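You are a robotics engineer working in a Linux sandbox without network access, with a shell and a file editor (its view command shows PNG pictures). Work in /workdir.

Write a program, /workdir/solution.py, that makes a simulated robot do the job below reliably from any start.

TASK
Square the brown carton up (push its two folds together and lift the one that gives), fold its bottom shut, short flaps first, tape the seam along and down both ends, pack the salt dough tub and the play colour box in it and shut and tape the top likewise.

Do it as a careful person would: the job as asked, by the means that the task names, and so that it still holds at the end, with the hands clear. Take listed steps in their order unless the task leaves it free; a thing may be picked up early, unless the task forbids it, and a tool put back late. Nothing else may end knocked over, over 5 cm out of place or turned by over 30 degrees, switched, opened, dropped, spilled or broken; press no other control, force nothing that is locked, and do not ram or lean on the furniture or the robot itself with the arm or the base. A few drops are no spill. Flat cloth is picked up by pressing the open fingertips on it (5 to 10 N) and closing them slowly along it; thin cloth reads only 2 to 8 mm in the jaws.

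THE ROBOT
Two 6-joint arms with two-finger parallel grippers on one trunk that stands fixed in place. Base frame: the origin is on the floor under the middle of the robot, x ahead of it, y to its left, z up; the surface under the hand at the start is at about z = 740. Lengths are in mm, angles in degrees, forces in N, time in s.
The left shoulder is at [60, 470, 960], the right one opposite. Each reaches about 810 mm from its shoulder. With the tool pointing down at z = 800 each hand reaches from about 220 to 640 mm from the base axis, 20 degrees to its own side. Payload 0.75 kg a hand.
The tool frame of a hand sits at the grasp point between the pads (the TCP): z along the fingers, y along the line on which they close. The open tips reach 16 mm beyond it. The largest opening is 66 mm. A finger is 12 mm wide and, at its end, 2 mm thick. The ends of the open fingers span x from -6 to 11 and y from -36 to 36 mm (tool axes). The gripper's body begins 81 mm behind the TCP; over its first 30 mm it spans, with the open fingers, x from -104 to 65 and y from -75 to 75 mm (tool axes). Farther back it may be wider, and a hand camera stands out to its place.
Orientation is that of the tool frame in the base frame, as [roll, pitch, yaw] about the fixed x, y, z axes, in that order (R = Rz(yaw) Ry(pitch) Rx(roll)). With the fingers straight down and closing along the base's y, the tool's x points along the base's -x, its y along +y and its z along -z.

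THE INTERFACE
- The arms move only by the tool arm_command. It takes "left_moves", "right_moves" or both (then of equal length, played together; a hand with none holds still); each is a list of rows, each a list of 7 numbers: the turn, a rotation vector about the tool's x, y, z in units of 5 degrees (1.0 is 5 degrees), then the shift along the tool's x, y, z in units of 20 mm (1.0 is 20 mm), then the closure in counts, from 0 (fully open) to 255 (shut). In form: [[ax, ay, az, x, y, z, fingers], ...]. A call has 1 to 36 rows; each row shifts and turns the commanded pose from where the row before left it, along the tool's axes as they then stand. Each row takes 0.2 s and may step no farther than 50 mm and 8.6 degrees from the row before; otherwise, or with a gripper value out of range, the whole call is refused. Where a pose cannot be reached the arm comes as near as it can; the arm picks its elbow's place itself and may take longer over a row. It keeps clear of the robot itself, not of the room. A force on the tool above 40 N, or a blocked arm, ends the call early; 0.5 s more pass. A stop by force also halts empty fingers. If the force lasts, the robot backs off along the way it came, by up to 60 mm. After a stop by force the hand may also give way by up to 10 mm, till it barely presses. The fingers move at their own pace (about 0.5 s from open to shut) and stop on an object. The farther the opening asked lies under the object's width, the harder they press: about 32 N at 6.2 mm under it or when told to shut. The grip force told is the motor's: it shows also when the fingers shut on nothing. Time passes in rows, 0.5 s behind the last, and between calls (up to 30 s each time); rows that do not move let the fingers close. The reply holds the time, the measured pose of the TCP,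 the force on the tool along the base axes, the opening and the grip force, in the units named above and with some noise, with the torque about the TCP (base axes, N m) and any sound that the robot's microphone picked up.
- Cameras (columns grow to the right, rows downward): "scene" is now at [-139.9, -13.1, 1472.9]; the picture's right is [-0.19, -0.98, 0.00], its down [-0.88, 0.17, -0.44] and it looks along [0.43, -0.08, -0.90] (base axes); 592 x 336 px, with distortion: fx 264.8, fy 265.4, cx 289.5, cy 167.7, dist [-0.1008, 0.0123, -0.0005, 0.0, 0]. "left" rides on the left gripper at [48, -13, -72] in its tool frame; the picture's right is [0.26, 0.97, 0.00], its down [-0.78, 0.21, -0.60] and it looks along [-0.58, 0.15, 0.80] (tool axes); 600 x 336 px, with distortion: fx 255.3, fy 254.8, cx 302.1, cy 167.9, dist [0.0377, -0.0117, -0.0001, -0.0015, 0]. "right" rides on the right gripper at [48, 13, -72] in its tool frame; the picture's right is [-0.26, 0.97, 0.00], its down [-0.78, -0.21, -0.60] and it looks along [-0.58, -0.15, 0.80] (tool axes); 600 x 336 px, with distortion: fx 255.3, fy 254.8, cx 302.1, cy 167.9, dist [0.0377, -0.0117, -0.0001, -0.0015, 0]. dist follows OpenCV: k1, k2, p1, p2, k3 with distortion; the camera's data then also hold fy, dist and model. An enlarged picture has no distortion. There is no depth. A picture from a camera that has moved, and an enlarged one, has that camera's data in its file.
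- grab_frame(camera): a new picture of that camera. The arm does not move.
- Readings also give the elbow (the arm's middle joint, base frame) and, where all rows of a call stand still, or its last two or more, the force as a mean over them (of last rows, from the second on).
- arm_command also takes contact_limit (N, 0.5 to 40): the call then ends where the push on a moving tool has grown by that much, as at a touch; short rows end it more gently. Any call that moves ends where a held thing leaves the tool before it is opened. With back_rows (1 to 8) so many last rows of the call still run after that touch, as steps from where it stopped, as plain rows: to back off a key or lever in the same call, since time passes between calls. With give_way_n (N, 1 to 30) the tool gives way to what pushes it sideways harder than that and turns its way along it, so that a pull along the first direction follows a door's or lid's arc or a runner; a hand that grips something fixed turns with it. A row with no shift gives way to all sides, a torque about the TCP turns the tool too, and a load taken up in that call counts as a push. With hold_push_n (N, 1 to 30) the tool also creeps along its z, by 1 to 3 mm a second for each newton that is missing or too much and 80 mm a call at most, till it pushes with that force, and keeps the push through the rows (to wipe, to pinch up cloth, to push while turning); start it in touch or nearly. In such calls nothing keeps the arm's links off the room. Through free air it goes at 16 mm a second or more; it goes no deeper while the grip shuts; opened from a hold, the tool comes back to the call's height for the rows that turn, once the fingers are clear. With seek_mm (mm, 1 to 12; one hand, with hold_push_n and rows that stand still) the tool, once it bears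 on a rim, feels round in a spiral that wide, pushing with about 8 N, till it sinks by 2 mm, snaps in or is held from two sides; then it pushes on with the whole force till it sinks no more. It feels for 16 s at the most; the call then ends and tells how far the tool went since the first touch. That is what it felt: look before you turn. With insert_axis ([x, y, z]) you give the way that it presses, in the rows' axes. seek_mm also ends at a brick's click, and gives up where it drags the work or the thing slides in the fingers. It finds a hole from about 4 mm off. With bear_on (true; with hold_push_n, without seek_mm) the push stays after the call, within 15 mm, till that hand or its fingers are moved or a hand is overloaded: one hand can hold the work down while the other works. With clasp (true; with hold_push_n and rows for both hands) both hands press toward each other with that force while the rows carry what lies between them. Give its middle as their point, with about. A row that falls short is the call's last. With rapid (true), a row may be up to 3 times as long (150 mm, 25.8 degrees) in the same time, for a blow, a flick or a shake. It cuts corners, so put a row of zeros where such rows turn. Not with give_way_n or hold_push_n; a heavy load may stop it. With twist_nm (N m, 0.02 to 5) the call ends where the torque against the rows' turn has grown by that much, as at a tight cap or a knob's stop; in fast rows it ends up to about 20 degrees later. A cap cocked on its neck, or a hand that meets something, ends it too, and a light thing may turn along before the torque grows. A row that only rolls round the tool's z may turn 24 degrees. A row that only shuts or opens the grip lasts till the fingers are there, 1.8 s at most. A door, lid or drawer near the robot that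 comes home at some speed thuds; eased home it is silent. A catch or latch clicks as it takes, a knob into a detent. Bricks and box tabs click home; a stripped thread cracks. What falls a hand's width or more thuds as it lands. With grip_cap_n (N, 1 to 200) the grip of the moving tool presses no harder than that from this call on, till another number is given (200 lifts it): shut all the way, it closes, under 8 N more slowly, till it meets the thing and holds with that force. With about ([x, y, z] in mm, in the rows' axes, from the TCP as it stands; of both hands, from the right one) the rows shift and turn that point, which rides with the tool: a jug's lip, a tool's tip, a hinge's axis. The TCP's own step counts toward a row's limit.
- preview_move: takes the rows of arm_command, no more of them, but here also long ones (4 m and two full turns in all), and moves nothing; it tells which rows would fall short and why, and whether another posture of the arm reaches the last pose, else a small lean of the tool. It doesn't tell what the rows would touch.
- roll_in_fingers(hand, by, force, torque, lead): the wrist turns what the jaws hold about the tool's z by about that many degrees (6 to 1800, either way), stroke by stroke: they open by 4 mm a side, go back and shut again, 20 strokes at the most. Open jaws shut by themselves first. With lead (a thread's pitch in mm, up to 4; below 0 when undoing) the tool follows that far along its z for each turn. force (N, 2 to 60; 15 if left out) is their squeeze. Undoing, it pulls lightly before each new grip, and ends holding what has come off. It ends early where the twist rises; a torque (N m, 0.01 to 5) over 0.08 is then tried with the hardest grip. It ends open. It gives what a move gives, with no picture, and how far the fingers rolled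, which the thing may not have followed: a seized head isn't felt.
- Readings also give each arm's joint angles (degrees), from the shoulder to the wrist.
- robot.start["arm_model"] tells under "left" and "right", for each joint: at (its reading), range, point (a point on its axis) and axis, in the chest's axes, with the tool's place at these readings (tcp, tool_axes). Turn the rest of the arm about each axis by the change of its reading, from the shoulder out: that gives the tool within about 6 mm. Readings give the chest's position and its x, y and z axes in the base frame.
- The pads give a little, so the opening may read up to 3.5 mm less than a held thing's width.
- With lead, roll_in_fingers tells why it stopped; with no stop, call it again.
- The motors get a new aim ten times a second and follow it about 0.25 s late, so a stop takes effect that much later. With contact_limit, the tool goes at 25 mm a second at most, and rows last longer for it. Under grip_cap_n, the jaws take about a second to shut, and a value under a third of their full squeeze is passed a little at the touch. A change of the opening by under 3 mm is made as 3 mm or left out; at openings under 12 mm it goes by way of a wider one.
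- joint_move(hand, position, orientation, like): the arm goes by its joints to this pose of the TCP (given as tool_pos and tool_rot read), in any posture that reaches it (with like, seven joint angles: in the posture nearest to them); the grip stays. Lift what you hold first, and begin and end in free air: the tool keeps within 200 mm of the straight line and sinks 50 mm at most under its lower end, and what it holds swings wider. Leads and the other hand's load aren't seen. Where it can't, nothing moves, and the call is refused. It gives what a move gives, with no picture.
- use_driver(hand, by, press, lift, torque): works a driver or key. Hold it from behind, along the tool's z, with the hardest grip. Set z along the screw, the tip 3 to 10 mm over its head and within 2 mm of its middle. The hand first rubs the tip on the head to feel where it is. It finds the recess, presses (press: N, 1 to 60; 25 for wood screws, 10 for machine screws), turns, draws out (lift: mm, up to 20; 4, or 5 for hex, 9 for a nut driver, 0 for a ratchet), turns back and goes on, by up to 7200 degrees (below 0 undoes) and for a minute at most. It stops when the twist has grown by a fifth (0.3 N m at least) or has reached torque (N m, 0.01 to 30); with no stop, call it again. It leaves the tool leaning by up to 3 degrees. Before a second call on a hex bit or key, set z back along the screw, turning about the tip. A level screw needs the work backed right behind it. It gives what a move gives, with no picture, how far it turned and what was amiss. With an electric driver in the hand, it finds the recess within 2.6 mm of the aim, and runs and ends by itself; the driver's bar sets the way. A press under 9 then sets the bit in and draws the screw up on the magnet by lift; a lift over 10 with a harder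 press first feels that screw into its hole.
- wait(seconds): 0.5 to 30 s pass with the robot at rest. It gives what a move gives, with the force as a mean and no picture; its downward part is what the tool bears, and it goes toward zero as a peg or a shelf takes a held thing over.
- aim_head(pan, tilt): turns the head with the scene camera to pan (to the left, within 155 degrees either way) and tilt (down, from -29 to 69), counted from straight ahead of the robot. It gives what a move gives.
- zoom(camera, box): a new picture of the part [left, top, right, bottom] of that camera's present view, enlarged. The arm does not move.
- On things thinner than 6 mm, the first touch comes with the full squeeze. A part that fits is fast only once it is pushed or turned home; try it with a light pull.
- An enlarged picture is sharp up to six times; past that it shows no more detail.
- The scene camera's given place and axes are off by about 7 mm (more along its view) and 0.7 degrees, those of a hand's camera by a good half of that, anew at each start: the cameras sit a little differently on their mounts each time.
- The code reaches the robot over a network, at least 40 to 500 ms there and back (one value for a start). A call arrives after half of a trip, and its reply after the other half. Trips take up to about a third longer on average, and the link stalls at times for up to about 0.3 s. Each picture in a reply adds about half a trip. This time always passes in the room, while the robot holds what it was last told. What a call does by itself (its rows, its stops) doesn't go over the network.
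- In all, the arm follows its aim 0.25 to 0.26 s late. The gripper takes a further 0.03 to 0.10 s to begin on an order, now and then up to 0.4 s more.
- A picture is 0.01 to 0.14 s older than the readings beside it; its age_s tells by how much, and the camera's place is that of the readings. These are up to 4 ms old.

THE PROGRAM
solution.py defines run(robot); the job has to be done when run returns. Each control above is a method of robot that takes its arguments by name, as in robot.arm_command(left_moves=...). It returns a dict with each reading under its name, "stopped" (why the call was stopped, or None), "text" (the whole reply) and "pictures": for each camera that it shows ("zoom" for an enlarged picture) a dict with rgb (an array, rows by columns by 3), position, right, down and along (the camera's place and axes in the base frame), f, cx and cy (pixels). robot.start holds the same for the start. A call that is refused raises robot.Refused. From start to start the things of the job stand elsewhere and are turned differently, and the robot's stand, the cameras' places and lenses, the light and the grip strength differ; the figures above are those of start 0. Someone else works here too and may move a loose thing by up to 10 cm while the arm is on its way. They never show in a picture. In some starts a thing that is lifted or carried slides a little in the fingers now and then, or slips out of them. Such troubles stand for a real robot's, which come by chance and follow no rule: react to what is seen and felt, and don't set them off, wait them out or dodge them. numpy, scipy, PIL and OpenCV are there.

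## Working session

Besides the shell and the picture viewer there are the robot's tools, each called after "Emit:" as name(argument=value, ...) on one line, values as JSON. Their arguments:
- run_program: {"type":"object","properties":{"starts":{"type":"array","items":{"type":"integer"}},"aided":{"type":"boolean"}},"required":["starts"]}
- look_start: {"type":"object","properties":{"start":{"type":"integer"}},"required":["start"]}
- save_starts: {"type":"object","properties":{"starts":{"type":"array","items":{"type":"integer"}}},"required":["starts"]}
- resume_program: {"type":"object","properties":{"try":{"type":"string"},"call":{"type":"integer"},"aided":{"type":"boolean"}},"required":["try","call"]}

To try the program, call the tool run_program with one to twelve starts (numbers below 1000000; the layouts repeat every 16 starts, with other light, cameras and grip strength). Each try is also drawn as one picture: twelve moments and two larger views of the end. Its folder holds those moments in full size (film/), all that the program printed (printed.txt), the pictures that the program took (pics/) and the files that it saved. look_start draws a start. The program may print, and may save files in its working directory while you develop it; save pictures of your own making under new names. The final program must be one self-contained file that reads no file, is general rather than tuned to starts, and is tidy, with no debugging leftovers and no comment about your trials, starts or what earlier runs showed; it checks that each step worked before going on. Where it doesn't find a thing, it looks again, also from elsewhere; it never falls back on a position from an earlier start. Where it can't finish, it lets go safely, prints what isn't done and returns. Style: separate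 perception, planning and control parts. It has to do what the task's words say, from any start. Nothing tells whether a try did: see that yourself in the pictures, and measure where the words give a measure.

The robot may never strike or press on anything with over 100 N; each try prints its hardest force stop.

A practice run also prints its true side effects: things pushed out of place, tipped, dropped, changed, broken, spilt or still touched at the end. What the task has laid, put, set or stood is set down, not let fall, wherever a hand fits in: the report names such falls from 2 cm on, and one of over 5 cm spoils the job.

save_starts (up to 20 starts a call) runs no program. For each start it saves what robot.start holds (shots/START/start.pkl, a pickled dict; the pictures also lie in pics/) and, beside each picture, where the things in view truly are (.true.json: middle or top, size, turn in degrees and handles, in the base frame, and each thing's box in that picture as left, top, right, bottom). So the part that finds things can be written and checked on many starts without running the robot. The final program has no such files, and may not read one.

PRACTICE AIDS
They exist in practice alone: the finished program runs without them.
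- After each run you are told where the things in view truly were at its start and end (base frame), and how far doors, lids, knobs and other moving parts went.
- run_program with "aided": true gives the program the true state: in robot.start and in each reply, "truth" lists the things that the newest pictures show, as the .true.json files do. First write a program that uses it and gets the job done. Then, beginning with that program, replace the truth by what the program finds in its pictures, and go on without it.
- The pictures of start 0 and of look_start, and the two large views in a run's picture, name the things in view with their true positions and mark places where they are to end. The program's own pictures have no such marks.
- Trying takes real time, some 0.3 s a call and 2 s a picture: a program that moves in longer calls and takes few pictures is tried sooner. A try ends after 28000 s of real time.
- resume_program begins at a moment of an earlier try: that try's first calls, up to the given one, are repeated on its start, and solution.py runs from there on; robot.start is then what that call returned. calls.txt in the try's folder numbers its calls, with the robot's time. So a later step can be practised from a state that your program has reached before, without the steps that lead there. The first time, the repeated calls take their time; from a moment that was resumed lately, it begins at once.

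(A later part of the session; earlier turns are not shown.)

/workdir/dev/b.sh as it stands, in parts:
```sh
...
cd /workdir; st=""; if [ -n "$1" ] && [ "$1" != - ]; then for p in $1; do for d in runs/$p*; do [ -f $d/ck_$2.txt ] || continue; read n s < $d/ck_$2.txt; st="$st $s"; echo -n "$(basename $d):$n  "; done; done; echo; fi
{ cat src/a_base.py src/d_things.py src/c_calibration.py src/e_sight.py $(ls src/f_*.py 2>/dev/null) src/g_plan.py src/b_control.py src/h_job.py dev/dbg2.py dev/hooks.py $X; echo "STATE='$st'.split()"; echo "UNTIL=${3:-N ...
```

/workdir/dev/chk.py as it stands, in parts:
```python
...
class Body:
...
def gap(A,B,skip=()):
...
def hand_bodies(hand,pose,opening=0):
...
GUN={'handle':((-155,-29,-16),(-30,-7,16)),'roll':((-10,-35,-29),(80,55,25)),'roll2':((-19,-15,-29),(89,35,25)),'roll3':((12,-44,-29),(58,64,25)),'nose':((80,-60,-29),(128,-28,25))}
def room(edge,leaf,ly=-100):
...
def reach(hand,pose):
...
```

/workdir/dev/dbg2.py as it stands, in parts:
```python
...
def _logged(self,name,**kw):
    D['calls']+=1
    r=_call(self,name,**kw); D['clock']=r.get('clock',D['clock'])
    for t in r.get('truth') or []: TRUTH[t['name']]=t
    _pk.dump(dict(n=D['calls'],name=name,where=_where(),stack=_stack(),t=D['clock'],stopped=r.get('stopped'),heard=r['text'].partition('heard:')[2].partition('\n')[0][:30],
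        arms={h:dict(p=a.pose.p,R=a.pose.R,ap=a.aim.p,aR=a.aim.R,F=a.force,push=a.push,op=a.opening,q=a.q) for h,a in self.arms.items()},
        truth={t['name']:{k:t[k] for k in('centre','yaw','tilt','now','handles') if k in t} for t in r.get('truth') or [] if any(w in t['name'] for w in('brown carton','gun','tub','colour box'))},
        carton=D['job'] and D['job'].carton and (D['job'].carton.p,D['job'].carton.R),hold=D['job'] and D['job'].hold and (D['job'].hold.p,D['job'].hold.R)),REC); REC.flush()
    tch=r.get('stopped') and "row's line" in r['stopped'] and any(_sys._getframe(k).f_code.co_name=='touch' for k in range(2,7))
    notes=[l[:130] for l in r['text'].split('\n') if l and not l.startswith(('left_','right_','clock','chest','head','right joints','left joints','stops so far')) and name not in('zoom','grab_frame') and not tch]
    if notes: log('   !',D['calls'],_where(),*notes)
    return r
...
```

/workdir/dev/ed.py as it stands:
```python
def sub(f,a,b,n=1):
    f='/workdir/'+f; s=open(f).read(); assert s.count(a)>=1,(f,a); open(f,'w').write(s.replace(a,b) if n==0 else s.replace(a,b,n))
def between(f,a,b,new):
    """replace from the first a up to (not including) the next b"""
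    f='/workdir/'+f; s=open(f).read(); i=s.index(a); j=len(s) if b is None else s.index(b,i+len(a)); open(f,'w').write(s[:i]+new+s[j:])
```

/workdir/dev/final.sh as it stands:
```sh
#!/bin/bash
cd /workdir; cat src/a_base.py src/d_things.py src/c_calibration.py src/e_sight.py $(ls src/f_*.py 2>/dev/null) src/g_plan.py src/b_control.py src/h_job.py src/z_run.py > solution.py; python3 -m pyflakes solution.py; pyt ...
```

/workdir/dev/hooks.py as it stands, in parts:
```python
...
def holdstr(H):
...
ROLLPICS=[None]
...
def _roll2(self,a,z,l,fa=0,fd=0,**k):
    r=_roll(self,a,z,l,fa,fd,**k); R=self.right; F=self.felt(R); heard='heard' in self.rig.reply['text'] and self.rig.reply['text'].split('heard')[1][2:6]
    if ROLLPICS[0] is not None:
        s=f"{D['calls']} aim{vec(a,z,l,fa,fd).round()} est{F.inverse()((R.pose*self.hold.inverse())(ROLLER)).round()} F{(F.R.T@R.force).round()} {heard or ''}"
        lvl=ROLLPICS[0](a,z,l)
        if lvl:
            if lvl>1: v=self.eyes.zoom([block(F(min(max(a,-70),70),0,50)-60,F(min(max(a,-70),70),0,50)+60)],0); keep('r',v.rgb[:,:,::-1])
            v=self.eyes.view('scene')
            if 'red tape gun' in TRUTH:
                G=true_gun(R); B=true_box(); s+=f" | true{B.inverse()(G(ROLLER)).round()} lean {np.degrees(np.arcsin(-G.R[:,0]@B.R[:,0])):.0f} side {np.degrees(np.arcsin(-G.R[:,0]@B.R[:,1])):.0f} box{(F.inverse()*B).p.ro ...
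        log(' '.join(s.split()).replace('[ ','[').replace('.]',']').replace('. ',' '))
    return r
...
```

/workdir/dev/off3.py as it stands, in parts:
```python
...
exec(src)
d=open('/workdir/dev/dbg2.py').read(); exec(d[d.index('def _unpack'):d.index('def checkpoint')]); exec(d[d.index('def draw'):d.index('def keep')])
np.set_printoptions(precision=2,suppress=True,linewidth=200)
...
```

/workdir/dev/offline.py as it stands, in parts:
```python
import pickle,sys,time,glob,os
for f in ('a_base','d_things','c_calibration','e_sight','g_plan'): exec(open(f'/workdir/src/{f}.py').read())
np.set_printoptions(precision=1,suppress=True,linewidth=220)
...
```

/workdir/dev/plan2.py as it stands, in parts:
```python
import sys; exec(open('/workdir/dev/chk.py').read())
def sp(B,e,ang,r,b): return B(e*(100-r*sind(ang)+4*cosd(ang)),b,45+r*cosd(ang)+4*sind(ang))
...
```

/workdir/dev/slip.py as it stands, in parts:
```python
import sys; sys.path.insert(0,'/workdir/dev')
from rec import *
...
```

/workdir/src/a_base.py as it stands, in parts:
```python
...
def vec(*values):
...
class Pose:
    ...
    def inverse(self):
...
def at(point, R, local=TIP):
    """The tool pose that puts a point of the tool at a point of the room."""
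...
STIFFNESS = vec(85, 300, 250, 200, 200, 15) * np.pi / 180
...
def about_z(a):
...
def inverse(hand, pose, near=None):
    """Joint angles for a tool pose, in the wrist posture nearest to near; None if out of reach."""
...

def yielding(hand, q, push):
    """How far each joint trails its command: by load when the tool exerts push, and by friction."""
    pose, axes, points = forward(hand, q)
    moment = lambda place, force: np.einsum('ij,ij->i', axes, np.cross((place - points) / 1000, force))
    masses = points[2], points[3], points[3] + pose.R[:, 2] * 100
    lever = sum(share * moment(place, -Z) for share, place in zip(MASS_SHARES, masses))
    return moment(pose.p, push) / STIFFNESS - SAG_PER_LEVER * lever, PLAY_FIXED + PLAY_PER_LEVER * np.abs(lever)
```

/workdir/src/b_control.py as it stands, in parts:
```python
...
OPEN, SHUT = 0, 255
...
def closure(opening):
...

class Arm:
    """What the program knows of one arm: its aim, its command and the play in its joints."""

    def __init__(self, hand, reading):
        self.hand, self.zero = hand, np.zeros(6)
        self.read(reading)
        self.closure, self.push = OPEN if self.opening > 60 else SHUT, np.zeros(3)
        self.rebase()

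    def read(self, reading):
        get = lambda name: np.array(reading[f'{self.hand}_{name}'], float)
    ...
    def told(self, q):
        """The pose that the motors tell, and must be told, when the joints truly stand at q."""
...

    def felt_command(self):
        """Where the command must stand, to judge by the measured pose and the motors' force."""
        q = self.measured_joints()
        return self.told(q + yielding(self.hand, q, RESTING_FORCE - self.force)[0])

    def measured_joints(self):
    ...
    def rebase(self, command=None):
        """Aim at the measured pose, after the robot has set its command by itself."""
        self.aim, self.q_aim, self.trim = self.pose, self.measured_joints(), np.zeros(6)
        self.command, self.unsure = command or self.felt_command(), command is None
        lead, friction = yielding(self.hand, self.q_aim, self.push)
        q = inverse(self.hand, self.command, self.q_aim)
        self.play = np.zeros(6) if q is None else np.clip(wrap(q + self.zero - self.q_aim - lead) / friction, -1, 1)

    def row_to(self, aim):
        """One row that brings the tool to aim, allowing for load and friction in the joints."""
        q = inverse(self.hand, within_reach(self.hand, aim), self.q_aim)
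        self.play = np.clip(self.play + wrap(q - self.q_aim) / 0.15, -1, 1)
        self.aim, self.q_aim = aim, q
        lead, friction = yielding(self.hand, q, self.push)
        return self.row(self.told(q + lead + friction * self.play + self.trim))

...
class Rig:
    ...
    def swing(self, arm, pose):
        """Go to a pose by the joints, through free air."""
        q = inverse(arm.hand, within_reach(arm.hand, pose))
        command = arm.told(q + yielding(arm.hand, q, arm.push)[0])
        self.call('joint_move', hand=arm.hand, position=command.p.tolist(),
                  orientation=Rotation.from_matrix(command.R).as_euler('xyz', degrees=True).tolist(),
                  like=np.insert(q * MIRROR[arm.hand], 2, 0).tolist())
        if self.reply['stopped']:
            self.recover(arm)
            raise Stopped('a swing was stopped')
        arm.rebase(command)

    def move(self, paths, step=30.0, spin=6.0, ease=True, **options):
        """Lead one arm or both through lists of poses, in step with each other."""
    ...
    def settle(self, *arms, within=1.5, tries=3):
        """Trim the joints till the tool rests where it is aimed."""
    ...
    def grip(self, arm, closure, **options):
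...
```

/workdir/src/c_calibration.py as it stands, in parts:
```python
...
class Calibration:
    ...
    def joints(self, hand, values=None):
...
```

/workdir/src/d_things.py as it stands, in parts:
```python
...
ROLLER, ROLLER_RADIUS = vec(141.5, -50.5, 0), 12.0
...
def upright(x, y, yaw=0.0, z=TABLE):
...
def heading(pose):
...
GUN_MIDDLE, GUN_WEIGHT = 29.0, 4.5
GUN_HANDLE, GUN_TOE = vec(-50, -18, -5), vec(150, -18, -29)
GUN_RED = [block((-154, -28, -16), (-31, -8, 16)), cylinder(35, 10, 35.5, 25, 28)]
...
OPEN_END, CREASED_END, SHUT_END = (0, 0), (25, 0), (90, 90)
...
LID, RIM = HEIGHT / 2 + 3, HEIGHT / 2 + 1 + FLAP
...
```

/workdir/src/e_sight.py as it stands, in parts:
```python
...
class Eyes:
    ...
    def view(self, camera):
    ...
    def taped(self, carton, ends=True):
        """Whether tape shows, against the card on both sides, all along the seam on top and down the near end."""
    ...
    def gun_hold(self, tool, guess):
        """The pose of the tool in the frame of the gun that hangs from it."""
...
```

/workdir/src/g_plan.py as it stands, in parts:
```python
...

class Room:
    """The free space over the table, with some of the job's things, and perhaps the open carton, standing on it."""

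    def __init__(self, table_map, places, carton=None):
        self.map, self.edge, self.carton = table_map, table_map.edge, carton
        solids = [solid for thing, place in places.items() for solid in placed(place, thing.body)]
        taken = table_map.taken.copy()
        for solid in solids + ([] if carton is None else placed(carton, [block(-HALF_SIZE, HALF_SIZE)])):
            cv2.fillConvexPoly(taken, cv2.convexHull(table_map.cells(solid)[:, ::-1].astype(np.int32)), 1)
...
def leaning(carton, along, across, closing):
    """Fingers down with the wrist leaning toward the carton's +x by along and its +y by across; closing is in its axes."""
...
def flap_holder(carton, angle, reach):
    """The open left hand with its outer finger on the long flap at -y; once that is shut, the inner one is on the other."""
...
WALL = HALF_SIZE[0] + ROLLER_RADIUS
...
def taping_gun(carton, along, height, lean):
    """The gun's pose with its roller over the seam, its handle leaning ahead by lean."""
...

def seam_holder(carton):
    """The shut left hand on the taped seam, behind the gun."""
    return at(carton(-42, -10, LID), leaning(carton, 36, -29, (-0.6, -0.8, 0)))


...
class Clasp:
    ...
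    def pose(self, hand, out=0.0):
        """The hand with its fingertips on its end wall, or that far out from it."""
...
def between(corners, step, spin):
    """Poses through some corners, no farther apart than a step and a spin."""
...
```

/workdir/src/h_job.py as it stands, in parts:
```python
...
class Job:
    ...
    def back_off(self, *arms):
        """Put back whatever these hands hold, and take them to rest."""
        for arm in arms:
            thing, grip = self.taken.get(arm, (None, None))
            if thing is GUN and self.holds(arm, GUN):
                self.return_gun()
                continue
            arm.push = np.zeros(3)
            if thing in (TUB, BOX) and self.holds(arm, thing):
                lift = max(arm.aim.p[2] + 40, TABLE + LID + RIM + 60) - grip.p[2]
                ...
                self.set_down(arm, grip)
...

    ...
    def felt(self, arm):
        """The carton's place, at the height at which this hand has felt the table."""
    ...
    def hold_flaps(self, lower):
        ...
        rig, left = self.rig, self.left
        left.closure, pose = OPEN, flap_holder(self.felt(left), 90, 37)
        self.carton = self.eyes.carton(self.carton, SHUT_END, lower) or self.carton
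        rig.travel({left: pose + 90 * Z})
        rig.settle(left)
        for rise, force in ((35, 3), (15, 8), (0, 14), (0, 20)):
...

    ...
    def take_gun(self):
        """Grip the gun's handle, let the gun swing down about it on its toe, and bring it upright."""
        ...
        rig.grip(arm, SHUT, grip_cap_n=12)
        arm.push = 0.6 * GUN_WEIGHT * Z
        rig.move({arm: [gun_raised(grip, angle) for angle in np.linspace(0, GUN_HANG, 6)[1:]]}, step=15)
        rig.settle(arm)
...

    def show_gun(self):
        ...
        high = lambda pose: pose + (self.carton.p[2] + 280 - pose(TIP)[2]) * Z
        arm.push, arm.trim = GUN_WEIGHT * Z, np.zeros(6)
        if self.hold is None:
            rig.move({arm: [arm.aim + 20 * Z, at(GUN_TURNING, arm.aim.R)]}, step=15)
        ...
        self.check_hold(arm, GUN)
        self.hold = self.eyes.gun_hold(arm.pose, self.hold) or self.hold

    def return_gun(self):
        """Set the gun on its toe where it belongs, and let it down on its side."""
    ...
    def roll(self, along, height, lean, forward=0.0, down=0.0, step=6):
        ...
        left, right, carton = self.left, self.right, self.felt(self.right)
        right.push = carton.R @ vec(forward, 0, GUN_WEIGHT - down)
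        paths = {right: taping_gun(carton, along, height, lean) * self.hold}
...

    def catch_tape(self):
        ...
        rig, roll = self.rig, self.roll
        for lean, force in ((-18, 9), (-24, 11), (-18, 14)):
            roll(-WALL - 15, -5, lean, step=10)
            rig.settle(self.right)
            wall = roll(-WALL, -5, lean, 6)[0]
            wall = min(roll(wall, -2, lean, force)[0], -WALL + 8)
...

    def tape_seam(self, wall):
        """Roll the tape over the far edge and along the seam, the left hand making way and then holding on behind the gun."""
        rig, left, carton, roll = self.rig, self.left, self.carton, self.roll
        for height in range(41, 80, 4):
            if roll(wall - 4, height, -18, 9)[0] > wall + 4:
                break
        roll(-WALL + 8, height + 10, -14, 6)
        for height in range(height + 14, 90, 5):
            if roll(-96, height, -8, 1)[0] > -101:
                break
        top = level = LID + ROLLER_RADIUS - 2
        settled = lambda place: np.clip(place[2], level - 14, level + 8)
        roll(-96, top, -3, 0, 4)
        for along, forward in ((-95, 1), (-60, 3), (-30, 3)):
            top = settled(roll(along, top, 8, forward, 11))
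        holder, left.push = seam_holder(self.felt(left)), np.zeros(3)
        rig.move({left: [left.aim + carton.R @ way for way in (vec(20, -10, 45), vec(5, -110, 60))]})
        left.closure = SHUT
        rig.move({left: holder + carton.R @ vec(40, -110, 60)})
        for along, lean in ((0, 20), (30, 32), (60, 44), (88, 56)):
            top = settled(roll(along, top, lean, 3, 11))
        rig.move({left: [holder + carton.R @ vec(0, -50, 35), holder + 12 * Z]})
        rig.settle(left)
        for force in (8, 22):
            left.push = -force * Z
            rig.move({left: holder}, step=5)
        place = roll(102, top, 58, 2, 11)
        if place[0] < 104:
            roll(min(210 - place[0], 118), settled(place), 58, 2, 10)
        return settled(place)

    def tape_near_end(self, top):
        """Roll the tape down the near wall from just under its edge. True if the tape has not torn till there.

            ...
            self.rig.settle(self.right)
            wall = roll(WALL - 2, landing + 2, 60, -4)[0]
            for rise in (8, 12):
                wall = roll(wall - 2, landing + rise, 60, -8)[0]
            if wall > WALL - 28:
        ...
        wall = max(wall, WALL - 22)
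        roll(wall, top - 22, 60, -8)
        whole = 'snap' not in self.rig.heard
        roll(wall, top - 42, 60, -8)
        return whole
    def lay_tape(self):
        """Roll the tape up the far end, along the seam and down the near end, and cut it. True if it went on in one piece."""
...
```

```bash
cd /workdir
python3 - <<'E'
import sys; sys.path.insert(0,'/workdir/dev')
from ed import *
sub('dev/dbg2.py',"op=a.opening,q=a.q)","op=a.opening,q=a.q,qa=a.q_aim,qm=a.measured_joints(),qc=inverse(h,a.command,a.q_aim),zero=a.zero,T=np.array(self.readings[h+'_wrist_torque']))")
E
cat dev/x_tape.py; cat dev/chk.py | head -60
```

```text
def brief():
    b=truebox(); return (str(b[1].round().astype(int)) if b else '')+' '+' '.join(''.join(w[0] for w in n.split()[2:])+'=%.0f'%t['now'] for n,t in sorted(TRUTH.items()) if 'now' in t and 'carton' in n and abs(t['now'])>2.5 and abs(t['now']-90)>3)+' t%d'%TRUTH['brown carton']['tilt']
def carton(tag=''):
    if tag and 'brown carton' in TRUTH: log('   T',tag,brief())
def wrap_m(cls,name,after=None,before=None):
    f=getattr(cls,name)
    def g(self,*a,**k):
        before and before(self,*a,**k)
        r=f(self,*a,**k); after and after(self,r,*a,**k); return r
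    setattr(cls,name,g)
def _zoomed(name,after):
    f=getattr(Eyes,name)
    def g(self,*a,**k):
        z=self.zoom; got=[]
        self.zoom=lambda *aa:(got.append(z(*aa)),got[-1])[1]
        try: r=f(self,*a,**k)
        finally: del self.zoom
        keep(name,got[0].rgb[:,:,::-1]); _pk.dump(_pack((got[0],self.tints,a,dict(TRUTH),r),set()),open(f"{D['calls']:04d}_{name}.pkl",'wb')); after(r,*a,**k); return r
    setattr(Eyes,name,g)
_zoomed('taped',lambda r,*a,**k:(log('  ',D['calls'],'taped',r),carton('taped')))
def _in(r,thing,c):
    t=TRUTH.get(thing.name); log('  ',D['calls'],'inside',r,t and (true_box().inverse()(t['centre']),t['tilt']))
_zoomed('inside',_in)
wrap_m(Job,'back_off',before=lambda self,*a:(log('  ',D['calls'],'BACK OFF',repr(D.get('why'))[:110]),keep('backoff',self.eyes.view('scene').rgb[:,:,::-1]),carton('back')))
def _stop_init(self,*a): Exception.__init__(self,*a); D['why']=(_where(),a)
Stopped.__init__=_stop_init
wrap_m(Job,'fold_short_flaps',after=lambda self,r:(self.rig.call('wait',seconds=.5),carton('short')))
wrap_m(Job,'fold_long_flaps',after=lambda self,r:log('   held z',self.felt(self.left).inverse()(self.left.point())))
wrap_m(Job,'survey',after=lambda self,r:log('stations',*[s.p[:2] for s in (self.stations.squaring,self.stations.taping,self.stations.packing)],'edge',self.map.edge))
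_wr=within_reach
def within_reach(h,p):
    r=_wr(h,p); d=np.linalg.norm(r.p-p.p)
    if d>3 and D.get('wr')!=_where(): D['wr']=_where(); log('   REACH',h,_where(),round(d))
    return r
def _sq(self,r,place,angle,height):
    log('  ',D['calls'],'lift_fold',round(angle),height,'->','up' if r else 'NO')
wrap_m(Job,'lift_fold',after=_sq)
def _lt(self,r):
    log('  ',D['calls'],'lay_tape',r,D.pop('snaps',[]))
wrap_m(Job,'lay_tape',after=_lt)
_r3=Job.roll
def _roll3(self,*a,**k):
    r=_r3(self,*a,**k)
    if 'snap' in self.rig.reply['text']: D.setdefault('snaps',[]).append(tuple(int(v) for v in a[:2]))
    return r
Job.roll=_roll3
def experiment(job):
    ROLLPICS[0]=lambda a,z,l:int(a>80 or a<-85 and a>-125)
    job.take_gun(); r=job.lay_tape(); job.return_gun()
    job.carton=job.eyes.carton(job.carton,SHUT_END,SHUT_END if job.carton.p[2]<820 else OPEN_END) or job.carton
    job.eyes.taped(job.carton)
"""offline reach / clearance model"""
import numpy as np
exec(open('/workdir/src/a_base.py').read())
np.set_printoptions(precision=0,suppress=True,linewidth=200)
def boxpts(lo,hi,n=3):
    g=np.stack(np.meshgrid(*[np.linspace(l,h,max(2,int((h-l)/18)+2)) for l,h in zip(lo,hi)]),-1).reshape(-1,3)
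    return g[(np.isclose(g,lo)|np.isclose(g,hi)).any(1)]
def parts(hand,opening):
    s=-1 if hand=='left' else 1; o=opening/2
    P={'rail':((-25,-75,-100),(25,75,-69)),'d405':((-104,-21,-120),(-40,21,-81)),'cam':((35,13*s-12,-88),(65,13*s+12,-62)),'body':((-32,-35,-215),(32,35,-100))}
    for k,(d0,d1) in enumerate(((0,15),(15,30),(30,45),(45,65),(65,85))):
        w=6+21*min(d1,65)/65-2; t=2+23*min(d1,45)/45-3
        P[f'f{k}+']=((-w,o,16-d1),(w,o+t,16-d0)); P[f'f{k}-']=((-w,-o-t,16-d1),(w,-o,16-d0))
    return P
class Body:
    def __init__(s,name,pose,parts): s.name,s.pose,s.parts=name,pose,parts
    def pts(s,skip=()):
        out=[(k,boxpts(*v)@s.pose.R.T+s.pose.p) for k,v in s.parts.items() if not k.startswith(tuple(skip))]
        return out
    def dist(s,P):
        L=(P-s.pose.p)@s.pose.R; best=(1e9,'')
        for k,(lo,hi) in s.parts.items():
            d=np.maximum(np.array(lo)-L,L-np.array(hi)); v=(np.linalg.norm(np.maximum(d,0),axis=1)+np.minimum(d.max(1),0)).min()
            if v<best[0]: best=(v,k)
        return best
def gap(A,B,skip=()):
    best=(1e9,'')
    for k,P in A.pts(skip):
        v,j=B.dist(P)
        if v<best[0]: best=(v,f'{A.name}.{k}/{B.name}.{j}')
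    return best
def hand_bodies(hand,pose,opening=0):
    q=inverse(hand,pose); out=[Body(hand[0],pose,parts(hand,opening))]
    if q is not None:
        pts=forward(hand,q)[2]; e,w=pts[2],pts[3]
        out.append(Body(hand[0],Pose(e,frame(w-e,np.cross(w-e,Z)+1e-6)),{'fore':((-28,-30,0),(28,30,300))}))
    return out
GUN={'handle':((-155,-29,-16),(-30,-7,16)),'roll':((-10,-35,-29),(80,55,25)),'roll2':((-19,-15,-29),(89,35,25)),'roll3':((12,-44,-29),(58,64,25)),'nose':((80,-60,-29),(128,-28,25))}
def room(edge,leaf,ly=-100):
    t=np.degrees(np.arctan(.51))
    return [Body('room',Pose(),{'table':((edge,-900,640),(1000,900,740)),'platform':((-400,-640,700),(176,640,833)),'mast':((-225,-30,800),(-165,30,1500))}),
            Body('leaflet',Pose((leaf,ly,740),about_y(t)),{'':((0,-400,0),(60,400,297))})]
def flap_body(B,which,ang):
    """which: s1 (a-), s2 (a+), lp (b+), lm (b-)"""
    yaw={'s2':0,'lp':90,'s1':180,'lm':270}[which]; d,h,w=(100,45,66.5) if which[0]=='s' else (70,49,100)
    return Body(which,B*Pose((0,0,0),about_z(yaw))*Pose((d,0,h),about_y(-ang)),{'':((0,-w,0),(3.5,w,70))})
def lean(box,along,across,closing):
    return frame(-(Z+box.R[:,0]*np.tan(np.radians(along))+box.R[:,1]*np.tan(np.radians(across))),box.R@np.array(closing,float))
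ROLLER=vec(141.5,-50.5,0)
def gun_at(B,a,z,l):
    s=B.R[:,0]; X_=-Z*cosd(l)-s*sind(l); Y_=-s*cosd(l)+Z*sind(l)
    return at(B(a,0,z),np.column_stack([X_,Y_,np.cross(X_,Y_)]),ROLLER)
def in_hand(beta): return at((-50,-18,0),about_y(beta-90)@about_z(180)@DOWN)
def reach(hand,pose):
    w=pose.p-pose.R[:,2]*HAND-SHOULDER[hand]; return np.linalg.norm(w)
def report(tag,env,L=None,R=None,G=None,oL=0,oR=0,flaps=(),quiet=False):
    s=f'{tag:14s}'; worst=[]; bodies={}
    for h,p,o in (('left',L,oL),('right',R,oR)):
        if p is None: continue
        q=inverse(h,p); s+=f' {h[0]} {reach(h,p):4.0f} '+(str(q[[0,3,4,5]]) if q is not None else 'XXX')+('!' if joint_margin(h,p)<5 else '')
```

```bash
cd /workdir && cat > /tmp/side.py <<'E'
import re
s=open('/workdir/dev/chk.py').read().split('def report')[0]
exec(s); GB=GUN
exec(''.join(open(f'/workdir/src/{f}.py').read() for f in ('d_things','g_plan')).replace('class Room','class Room2'))
for x,z in ((350,859),(380,790),(328,790),(380,859)):
  for hd in (135,):
    C=upright(x,-115,hd,z)
    for a0,b0,la,lb,cl in ((5,-52,15,-33,X),(5,-52,15,-33,-X),(5,-52,25,-30,X),(5,-52,5,-35,X),(-15,-52,20,-33,X)):
        L=at(C(a0,b0,LID),leaning(C,la,lb,cl)); q=inverse('left',L)
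        LB=hand_bodies('left',L,0); worst=(1e9,'')
        for a,h,l in ((-30,63,8),(10,63,8),(50,63,12),(80,63,20),(85,63,40),(100,63,58),(115,40,60),(115,15,60),(150,25,48),(160,90,30)):
            G=taping_gun(C,a,h,l); RB=hand_bodies('right',G*gun_hold(47),22)+[Body('gun',G,GB)]
            for A in LB:
                for B in RB:
                    g=gap(A,B); worst=min(worst,(round(g[0]),g[1],a))
        e=min(gap(A,B) for A in LB for B in room(280,x+172-20)[1:])
        print(x,z,a0,b0,la,lb,cl[0],'q',q,'reach',round(reach('left',L)),worst,round(e[0]),e[1], 'holder q',inverse('left',flap_holder(C,90,37))[[3,5]])
E
python3 /tmp/side.py
```

```text
350 859 5 -52 15 -33 1.0 q [-49.  50.  44. -33.  72. -92.] reach 582 (10, 'l.cam/gun.roll', 50) 107 l.d405/leaflet. holder q [ 17. -34.]
350 859 5 -52 15 -33 -1.0 q [-49.  50.  44. -33.  72.  88.] reach 582 (-15, 'l.d405/gun.roll', 80) 133 l.rail/leaflet. holder q [ 17. -34.]
350 859 5 -52 25 -30 1.0 q [-51.  41.  61. -31.  55. -89.] reach 550 (3, 'l.cam/gun.roll', 50) 121 l.d405/leaflet. holder q [ 17. -34.]
350 859 5 -52 5 -35 1.0 q None reach 612 (14, 'l.cam/gun.roll', 50) 95 l.d405/leaflet. holder q [ 17. -34.]
350 859 -15 -52 20 -33 1.0 q [-49.  52.  41. -32.  68. -92.] reach 586 (9, 'l.cam/gun.roll', 50) 99 l.d405/leaflet. holder q [ 17. -34.]
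380 790 5 -52 15 -33 1.0 q [-47.  60.  37. -34.  70. -88.] reach 591 (10, 'l.cam/gun.roll', 50) 75 l.d405/leaflet. holder q [ 18. -33.]
380 790 5 -52 15 -33 -1.0 q [-47.  60.  37. -34.  70.  92.] reach 591 (-15, 'l.d405/gun.roll', 80) 102 l.rail/leaflet. holder q [ 18. -33.]
380 790 5 -52 25 -30 1.0 q [-49.  50.  57. -34.  51. -83.] reach 558 (3, 'l.cam/gun.roll', 50) 90 l.d405/leaflet. holder q [ 18. -33.]
380 790 5 -52 5 -35 1.0 q None reach 622 (14, 'l.cam/gun.roll', 50) 63 l.d405/leaflet. holder q [ 18. -33.]
380 790 -15 -52 20 -33 1.0 q [-47.  63.  33. -34.  67. -89.] reach 595 (9, 'l.cam/gun.roll', 50) 67 l.d405/leaflet. holder q [ 18. -33.]
328 790 5 -52 15 -33 1.0 q [-51.  50.  58. -36.  60. -85.] reach 557 (10, 'l.cam/gun.roll', 50) 75 l.d405/leaflet. holder q [ 23. -43.]
328 790 5 -52 15 -33 -1.0 q [-51.  50.  58. -36.  60.  95.] reach 557 (-15, 'l.d405/gun.roll', 80) 102 l.rail/leaflet. holder q [ 23. -43.]
328 790 5 -52 25 -30 1.0 q [-53.  43.  71. -36.  43. -82.] reach 525 (3, 'l.cam/gun.roll', 50) 90 l.d405/leaflet. holder q [ 23. -43.]
328 790 5 -52 5 -35 1.0 q [-50.  59.  39. -36.  76. -89.] reach 588 (14, 'l.cam/gun.roll', 50) 63 l.d405/leaflet. holder q [ 23. -43.]
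328 790 -15 -52 20 -33 1.0 q [-51.  51.  56. -36.  56. -85.] reach 561 (9, 'l.cam/gun.roll', 50) 67 l.d405/leaflet. holder q [ 23. -43.]
380 859 5 -52 15 -33 1.0 q [-47.  60.  25. -32.  81. -95.] reach 601 (10, 'l.cam/gun.roll', 50) 107 l.d405/leaflet. holder q [ 15. -29.]
380 859 5 -52 15 -33 -1.0 q [-47.  60.  25. -32.  81.  85.] reach 601 (-15, 'l.d405/gun.roll', 80) 133 l.rail/leaflet. holder q [ 15. -29.]
380 859 5 -52 25 -30 1.0 q [-49.  46.  52. -31.  59. -89.] reach 569 (3, 'l.cam/gun.roll', 50) 121 l.d405/leaflet. holder q [ 15. -29.]
380 859 5 -52 5 -35 1.0 q None reach 632 (14, 'l.cam/gun.roll', 50) 95 l.d405/leaflet. holder q [ 15. -29.]
380 859 -15 -52 20 -33 1.0 q [-47.  64.  17. -31.  79. -97.] reach 605 (9, 'l.cam/gun.roll', 50) 99 l.d405/leaflet. holder q [ 15. -29.]
```

```bash
cd /workdir && cat > /tmp/side.py <<'E'
s=open('/workdir/dev/chk.py').read().split('def report')[0]
exec(s); GB=GUN
exec(''.join(open(f'/workdir/src/{f}.py').read() for f in ('d_things','g_plan')).replace('class Room','class Room2'))
from itertools import product
C=upright(380,-115,135,859); C2=upright(350,-115,135,790)
RBs=[]
for a,h,l in ((-30,63,8),(10,63,8),(50,63,12),(80,63,20),(85,63,40),(100,63,58),(115,15,60),(160,90,30)):
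    G=taping_gun(C,a,h,l); RBs.append((a,hand_bodies('right',G*gun_hold(47),22)[:1]+[Body('gun',G,GB)]))
top=Body('carton',C,{'':((-103,-73,-50),(103,73,51))})
for a0,la,lb,yaw in product((0,),(20,28),(-36,-42),(-25,0,25)):
    cl=about_z(yaw)@X; b0=-52
    L=at(C(a0,b0,LID),leaning(C,la,lb,cl)); L2=at(C2(a0,b0,LID),leaning(C2,la,lb,cl)); q=inverse('left',L)
    LB=hand_bodies('left',L,0); worst=(1e9,'')
    for a,RB in RBs:
        for A in LB:
            for B in RB:
                g=gap(A,B); worst=min(worst,(round(g[0]),g[1],a))
    e=min(gap(A,B) for A in hand_bodies('left',L2,0) for B in room(280,502))
    t=gap(LB[0],top,('f',))
    print(a0,la,lb,yaw,'q',q,'reach',round(reach('left',L)),worst,round(e[0]),e[1],round(t[0]),t[1])
E
python3 /tmp/side.py
```

```text
0 20 -36 -25 q [-46.  55.  37. -36.  72. -67.] reach 591 (10, 'l.cam/gun.roll', 50) 61 l.d405/leaflet. 48 l.rail/carton.
0 20 -36 0 q [-46.  55.  37. -36.  72. -90.] reach 591 (15, 'l.cam/gun.roll', 50) 72 l.d405/leaflet. 49 l.rail/carton.
0 20 -36 25 q [ -46.   55.   37.  -36.   72. -110.] reach 591 (16, 'l.f1+/gun.nose', 10) 88 l.rail/leaflet. 51 l.rail/carton.
0 20 -42 -25 q [-45.  57.  35. -42.  74. -67.] reach 593 (21, 'l.f1-/gun.nose', 10) 52 l.d405/leaflet. 49 l.rail/carton.
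0 20 -42 0 q [-45.  57.  35. -42.  74. -88.] reach 593 (21, 'l.f1+/gun.nose', 10) 63 l.d405/leaflet. 49 l.rail/carton.
0 20 -42 25 q [ -45.   57.   35.  -42.   74. -107.] reach 593 (19, 'l.f1+/gun.nose', 10) 79 l.rail/leaflet. 50 l.rail/carton.
0 28 -36 -25 q [-47.  47.  53. -39.  58. -60.] reach 566 (8, 'l.cam/gun.roll', 50) 70 l.d405/leaflet. 36 l.rail/carton.
0 28 -36 0 q [-47.  47.  53. -39.  58. -85.] reach 566 (13, 'l.cam/gun.roll', 50) 79 l.d405/leaflet. 37 l.rail/carton.
0 28 -36 25 q [ -47.   47.   53.  -39.   58. -105.] reach 566 (15, 'l.rail/gun.nose', 80) 94 l.f0+/room.table 40 l.rail/carton.
0 28 -42 -25 q [-45.  49.  51. -45.  61. -59.] reach 569 (19, 'l.cam/gun.roll', 50) 59 l.d405/leaflet. 37 l.rail/carton.
0 28 -42 0 q [-45.  49.  51. -45.  61. -82.] reach 569 (21, 'l.f1+/gun.nose', 10) 70 l.d405/leaflet. 38 l.rail/carton.
0 28 -42 25 q [ -45.   49.   51.  -45.   61. -101.] reach 569 (18, 'l.f1+/gun.nose', 10) 86 l.rail/leaflet. 39 l.rail/carton.
```

```bash
cd /workdir && python3 - <<'E'
import sys; sys.path.insert(0,'/workdir/dev')
from ed import *
sub('src/a_base.py','''def yielding(hand, q, push):
    """How far each joint trails its command: by load when the tool exerts push, and by friction."""''','''def yielding(hand, q, push, twist=np.zeros(3)):
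    """How far each joint trails its command: by load, when the tool exerts push (N) and twist (N m), and by friction."""''')
sub('src/a_base.py',"    return moment(pose.p, push) / STIFFNESS - SAG","    return (moment(pose.p, push) + axes @ twist) / STIFFNESS - SAG")
sub('src/b_control.py','''class Arm:
    """What the program knows of one arm: its aim, its command and the play in its joints."""
''','''class Load:
    """What a hand carries: its weight, and in the tool frame its centre of mass and the point at which it bears on the work."""

    def __init__(self, weight=0.0, centre=(0, 0, 0), point=(0, 0, 0)):
        self.weight, self.centre, self.point = weight * Z, vec(*centre), vec(*point)

    def wrench(self, R, push):
        """The force and the twist that the tool must exert to carry the load and make it push."""
        return push + self.weight, (np.cross(R @ self.point, push) + np.cross(R @ self.centre, self.weight)) / 1000


class Arm:
    """What the program knows of one arm: its aim, its command and the play in its joints."""

    load = Load()
''')
sub('src/b_control.py','''        lead, friction = yielding(self.hand, self.q_aim, self.push)
        q = inverse''','''        lead, friction = self.yielding(self.q_aim)
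        q = inverse''')
sub('src/b_control.py',"        lead, friction = yielding(self.hand, q, self.push)\n","        lead, friction = self.yielding(q)\n")
sub('src/b_control.py','''    def felt_command(self):''','''    def yielding(self, q):
        return yielding(self.hand, q, *self.load.wrench(forward(self.hand, q)[0].R, self.push))

    def felt_command(self):''')
sub('src/b_control.py',"command = arm.told(q + yielding(arm.hand, q, arm.push)[0])","command = arm.told(q + arm.yielding(q)[0])")
sub('src/d_things.py',"GUN_HANDLE, GUN_TOE = vec(-50, -18, -5), vec(150, -18, -29)","GUN_HANDLE, GUN_TOE, GUN_CENTRE = vec(-50, -18, -5), vec(150, -18, -29), vec(15, -5, -3)")
sub('src/g_plan.py','''    """The shut left hand on the taped seam, behind the gun."""
    return at(carton(-42, -10, LID), leaning(carton, 36, -29, (-0.6, -0.8, 0)))''','''    """The shut left hand on the long flap at -y, leaning out of the gun's way."""
    return at(carton(0, -52, LID + 3), leaning(carton, 26, -42, X))''')
sub('src/g_plan.py','def seam_holder','def side_holder')
J='src/h_job.py'
sub(J,'''        arm.push = np.zeros(3)
        self.rig.grip(arm, closure(opening), grip_cap_n=200)''','''        arm.push, arm.load = np.zeros(3), Load()
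        self.rig.grip(arm, closure(opening), grip_cap_n=200)''')
sub(J,"        arm.push, arm.trim = GUN_WEIGHT * Z, np.zeros(6)\n","        arm.push, arm.trim, arm.load = np.zeros(3), np.zeros(6), Load(GUN_WEIGHT)\n")
sub(J,"        self.hold = self.eyes.gun_hold(arm.pose, self.hold) or self.hold\n","""        self.hold = self.eyes.gun_hold(arm.pose, self.hold) or self.hold
        arm.load = Load(GUN_WEIGHT, self.hold.inverse()(GUN_CENTRE), self.hold.inverse()(ROLLER))
""")
sub(J,"        arm.push = 0.6 * GUN_WEIGHT * Z\n        rig.move({arm: [gun_raised","        arm.load = Load(0.6 * GUN_WEIGHT)\n        rig.move({arm: [gun_raised")
sub(J,"        arm.push = 0.6 * GUN_WEIGHT * Z\n        rig.move({arm: lowered(hang - 6)}","        arm.load = Load(0.6 * GUN_WEIGHT)\n        rig.move({arm: lowered(hang - 6)}")
sub(J,"        arm.push = np.zeros(3)\n        rig.move({arm: lowered(0)}, step=4)","        arm.load = Load()\n        rig.move({arm: lowered(0)}, step=4)")
sub(J,"right.push = carton.R @ vec(forward, 0, GUN_WEIGHT - down)","right.push = carton.R @ vec(forward, 0, -down)")
sub(J,'''        left.closure, pose = OPEN, flap_holder(self.felt(left), 90, 37)
        self.carton = self.eyes.carton(self.carton, SHUT_END, lower) or self.carton
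''','''        self.carton = self.eyes.carton(self.carton, SHUT_END, lower) or self.carton
        left.closure, pose = OPEN, flap_holder(self.felt(left), 90, 37)
''')
sub(J,"for lean, force in ((-18, 9), (-24, 11), (-18, 14)):","for lean, force in ((-18, 7), (-24, 8), (-18, 10)):")
sub(J,"wall = roll(-WALL, -5, lean, 6)[0]","wall = roll(-WALL, -5, lean, 4)[0]")
between(J,'    def tape_seam(self, wall):','    def tape_near_end','''    def tape_seam(self, wall):
        """Roll the tape over the far edge and along the seam; the left hand makes way and holds the carton beside it."""
        rig, left, carton, roll = self.rig, self.left, self.carton, self.roll
        for height in range(41, 80, 4):
            if roll(wall - 2, height, -18, 6)[0] > wall + 4:
                break
        roll(-WALL + 8, height + 10, -14, 3)
        for height in range(height + 14, 90, 5):
            if roll(-96, height, -8, 1)[0] > -101:
                break
        top = level = LID + ROLLER_RADIUS - 2
        settled = lambda place: np.clip(place[2], level - 14, level + 8)
        roll(-96, top, -3, 0, 4)
        for along, forward in ((-95, 1), (-60, 2), (-30, 2)):
            top = settled(roll(along, top, 8, forward, 12))
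        holder, left.push = side_holder(self.felt(left)), np.zeros(3)
        rig.move({left: left.aim + carton.R @ vec(20, -10, 45)})
        left.closure = SHUT
        rig.move({left: [holder + carton.R @ vec(35, -30, 40), holder + 12 * Z]})
        rig.settle(left)
        for force in (8, 22):
            left.push = -force * Z
            rig.move({left: holder}, step=5)
        for along, lean, force in ((10, 8, 12), (50, 14, 12), (80, 26, 11), (84, 44, 7), (88, 58, 7)):
            top = settled(roll(along, top, lean, 2, force))
        place = roll(102, top, 58, 2, 8)
        if place[0] < 104:
            roll(min(210 - place[0], 118), settled(place), 58, 2, 7)
        return settled(place)

''')
sub(J,"wall = roll(WALL - 2, landing + 2, 60, -4)[0]","wall = roll(WALL - 2, landing + 2, 60, -3)[0]")
sub(J,"wall = roll(wall - 2, landing + rise, 60, -8)[0]","wall = roll(wall - 2, landing + rise, 60, -6)[0]")
sub(J,"roll(wall, top - 22, 60, -8)","roll(wall, top - 22, 60, -6)")
sub(J,"roll(wall, top - 42, 60, -8)","roll(wall, top - 42, 60, -6)")
sub('dev/hooks.py',"""est{F.inverse()((R.pose*self.hold.inverse())(ROLLER)).round()} F{(F.R.T@R.force).round()} {heard or ''}\"""","""est{F.inverse()((R.pose*self.hold.inverse())(ROLLER)).round()} F{(F.R.T@R.force).round()[::2]} M{-F.R[:,1]@self.rig.readings['right_wrist_torque']:.2f}/{F.R[:,1]@R.load.wrench(R.pose.R,R.push)[1]:.2f} dq{(R.measured_joints()-R.q_aim)[3:].round().astype(int)} {heard or ''}\"""")
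sub('dev/hooks.py',"v=self.eyes.view('scene')\n            if 'red tape gun' in TRUTH:","if not any(t['name']=='red tape gun' for t in self.rig.reply.get('truth',[])): v=self.eyes.view('scene')\n            if 'red tape gun' in TRUTH:")
sub('dev/hooks.py',"box{(F.inverse()*B).p.round()} {heading(B):.0f}\"","box{(F.inverse()*B).p.round()} {heading(B):.0f} b{holdstr(G.inverse()*R.pose).split('beta')[1][1:4]}\"")
E
cat > dev/x_tape.py <<'E'
def experiment(job):
    ROLLPICS[0]=lambda a,z,l:1
    job.take_gun(); r=job.lay_tape(); job.return_gun()
    job.carton=job.eyes.carton(job.carton,SHUT_END,SHUT_END if job.carton.p[2]<820 else OPEN_END) or job.carton
    job.eyes.taped(job.carton)
E
X="dev/x_full.py dev/x_tape.py" dev/b.sh "129_start7" 7
```

```text
129_start7:284  
```

Emit:
resume_program(try="129_start7", call=284, aided=true)

```text
start 7: the program ran to its end; ended at 591 s after 89 calls; force stops 0; side effects: none; picture: runs/130_start7/film.png
truly, at the start (base frame, mm): salt dough tub middle [358.0, 201.0, 771.0], turned 104.0 degrees; brown carton inside top [447.0, -22.0, 813.0], turned -114.0 degrees; play colour box middle [471.0, 241.0, 765.0], turned -55.0 degrees; brown carton back bottom flap middle [352.0, -132.0, 751.0], turned to 0.0 degrees (shut 90.0, open 0.0); brown carton back wall middle [428.0, -166.0, 751.0], turned to 178.0 degrees (shut 90.0, open 0.0); brown carton front bottom flap middle [409.0, -5.0, 742.0], turned to 0.0 degrees (shut 90.0, open 0.0); brown carton left bottom flap middle [425.0, 21.0, 748.0], turned to 0.0 degrees (shut 90.0, open 0.0); brown carton back top flap middle [505.0, -201.0, 751.0], turned to 0.0 degrees (shut 90.0, open 0.0); brown carton left wall middle [498.0, -11.0, 748.0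], turned to 2.0 degrees (shut 90.0, open 0.0); brown carton front top flap middle [562.0, -73.0, 742.0], turned to 0.0 degrees (shut 90.0, open 0.0); brown carton left top flap middle [571.0, -44.0, 748.0], turned to 0.0 degrees (shut 90.0, open 0.0); red tape gun middle [527.0, -363.0, 769.0], turned 17.0 degrees; noodle die middle [378.0, 450.0, 747.0], turned 90.0 degrees; carton leaflet middle [729.0, 11.0, 873.0], turned -78.0 degrees
truly, at the end (base frame, mm): brown carton middle [292.0, 97.0, 859.0], turned -94.0 degrees; salt dough tub middle [348.0, 323.0, 771.0], turned 124.0 degrees; brown carton inside top [364.0, 92.0, 901.0], turned -94.0 degrees; play colour box middle [467.0, 312.0, 765.0], turned -44.0 degrees; brown carton left wall middle [371.0, 190.0, 859.0], turned to 87.2 degrees (shut 90.0, open 0.0); brown carton left bottom flap middle [367.0, 155.0, 903.0], turned to 89.7 degrees (shut 90.0, open 0.0); brown carton front bottom flap middle [328.0, 95.0, 908.0], turned to 89.3 degrees (shut 90.0, open 0.0); brown carton left top flap middle [371.0, 190.0, 779.0], turned to -0.0 degrees (shut 90.0, open 0.0); noodle die middle [378.0, 450.0, 747.0], turned 90.0 degrees; brown carton back bottom flap middle [399.0, 83.0, 907.0], turned to 89.9 degrees (shut 90.0, open 0.0); pin cap middle [473.0, 450.0, 749.0], turned 90.0 degrees; red tape gun middle [521.0, -358.0, 769.0], turned 21.0 degrees; brown carton back wall middle [435.0, 80.0, 859.0], turned to 92.8 degrees (shut 90.0, open 0.0); star die middle [388.0, 540.0, 747.0], turned 90.0 degrees; brown carton front top flap middle [293.0, 97.0, 775.0], turned to 0.8 degrees (shut 90.0, open 0.0); brown carton right bottom flap middle [360.0, 23.0, 903.0], turned to 90.3 degrees (shut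 90.0, open 0.0)
truly, parts that move: brown carton back bottom flap turns from 90 (shut) to 0 (open) degrees: 0 at the start, -10.2 to 90.4 on the way, 89.9 at the end; brown carton back wall turns from 90 (shut) to 0 (open) degrees: 178 at the start, 45 to 178 on the way, 92.8 at the end; brown carton front bottom flap turns from 90 (shut) to 0 (open) degrees: 0 at the start, -1.6 to 90.4 on the way, 89.3 at the end; brown carton left bottom flap turns from 90 (shut) to 0 (open) degrees: 0 at the start, -1.3 to 100 on the way, 89.7 at the end; brown carton back top flap turns from 90 (shut) to 0 (open) degrees: 0 at the start, -1.3 to 2.5 on the way, 1.1 at the end; brown carton left wall turns from 90 (shut) to 0 (open) degrees: 2 at the start, 2 to 135 on the way, 87.2 at the end; brown carton front top flap turns from 90 (shut) to 0 (open) degrees: 0 at the start, -0.2 to 4.1 on the way, 0.8 at the end; brown carton left top flap turns from 90 (shut) to 0 (open) degrees: 0 at the start, 0 to 0 on the way, -0 at the end
```

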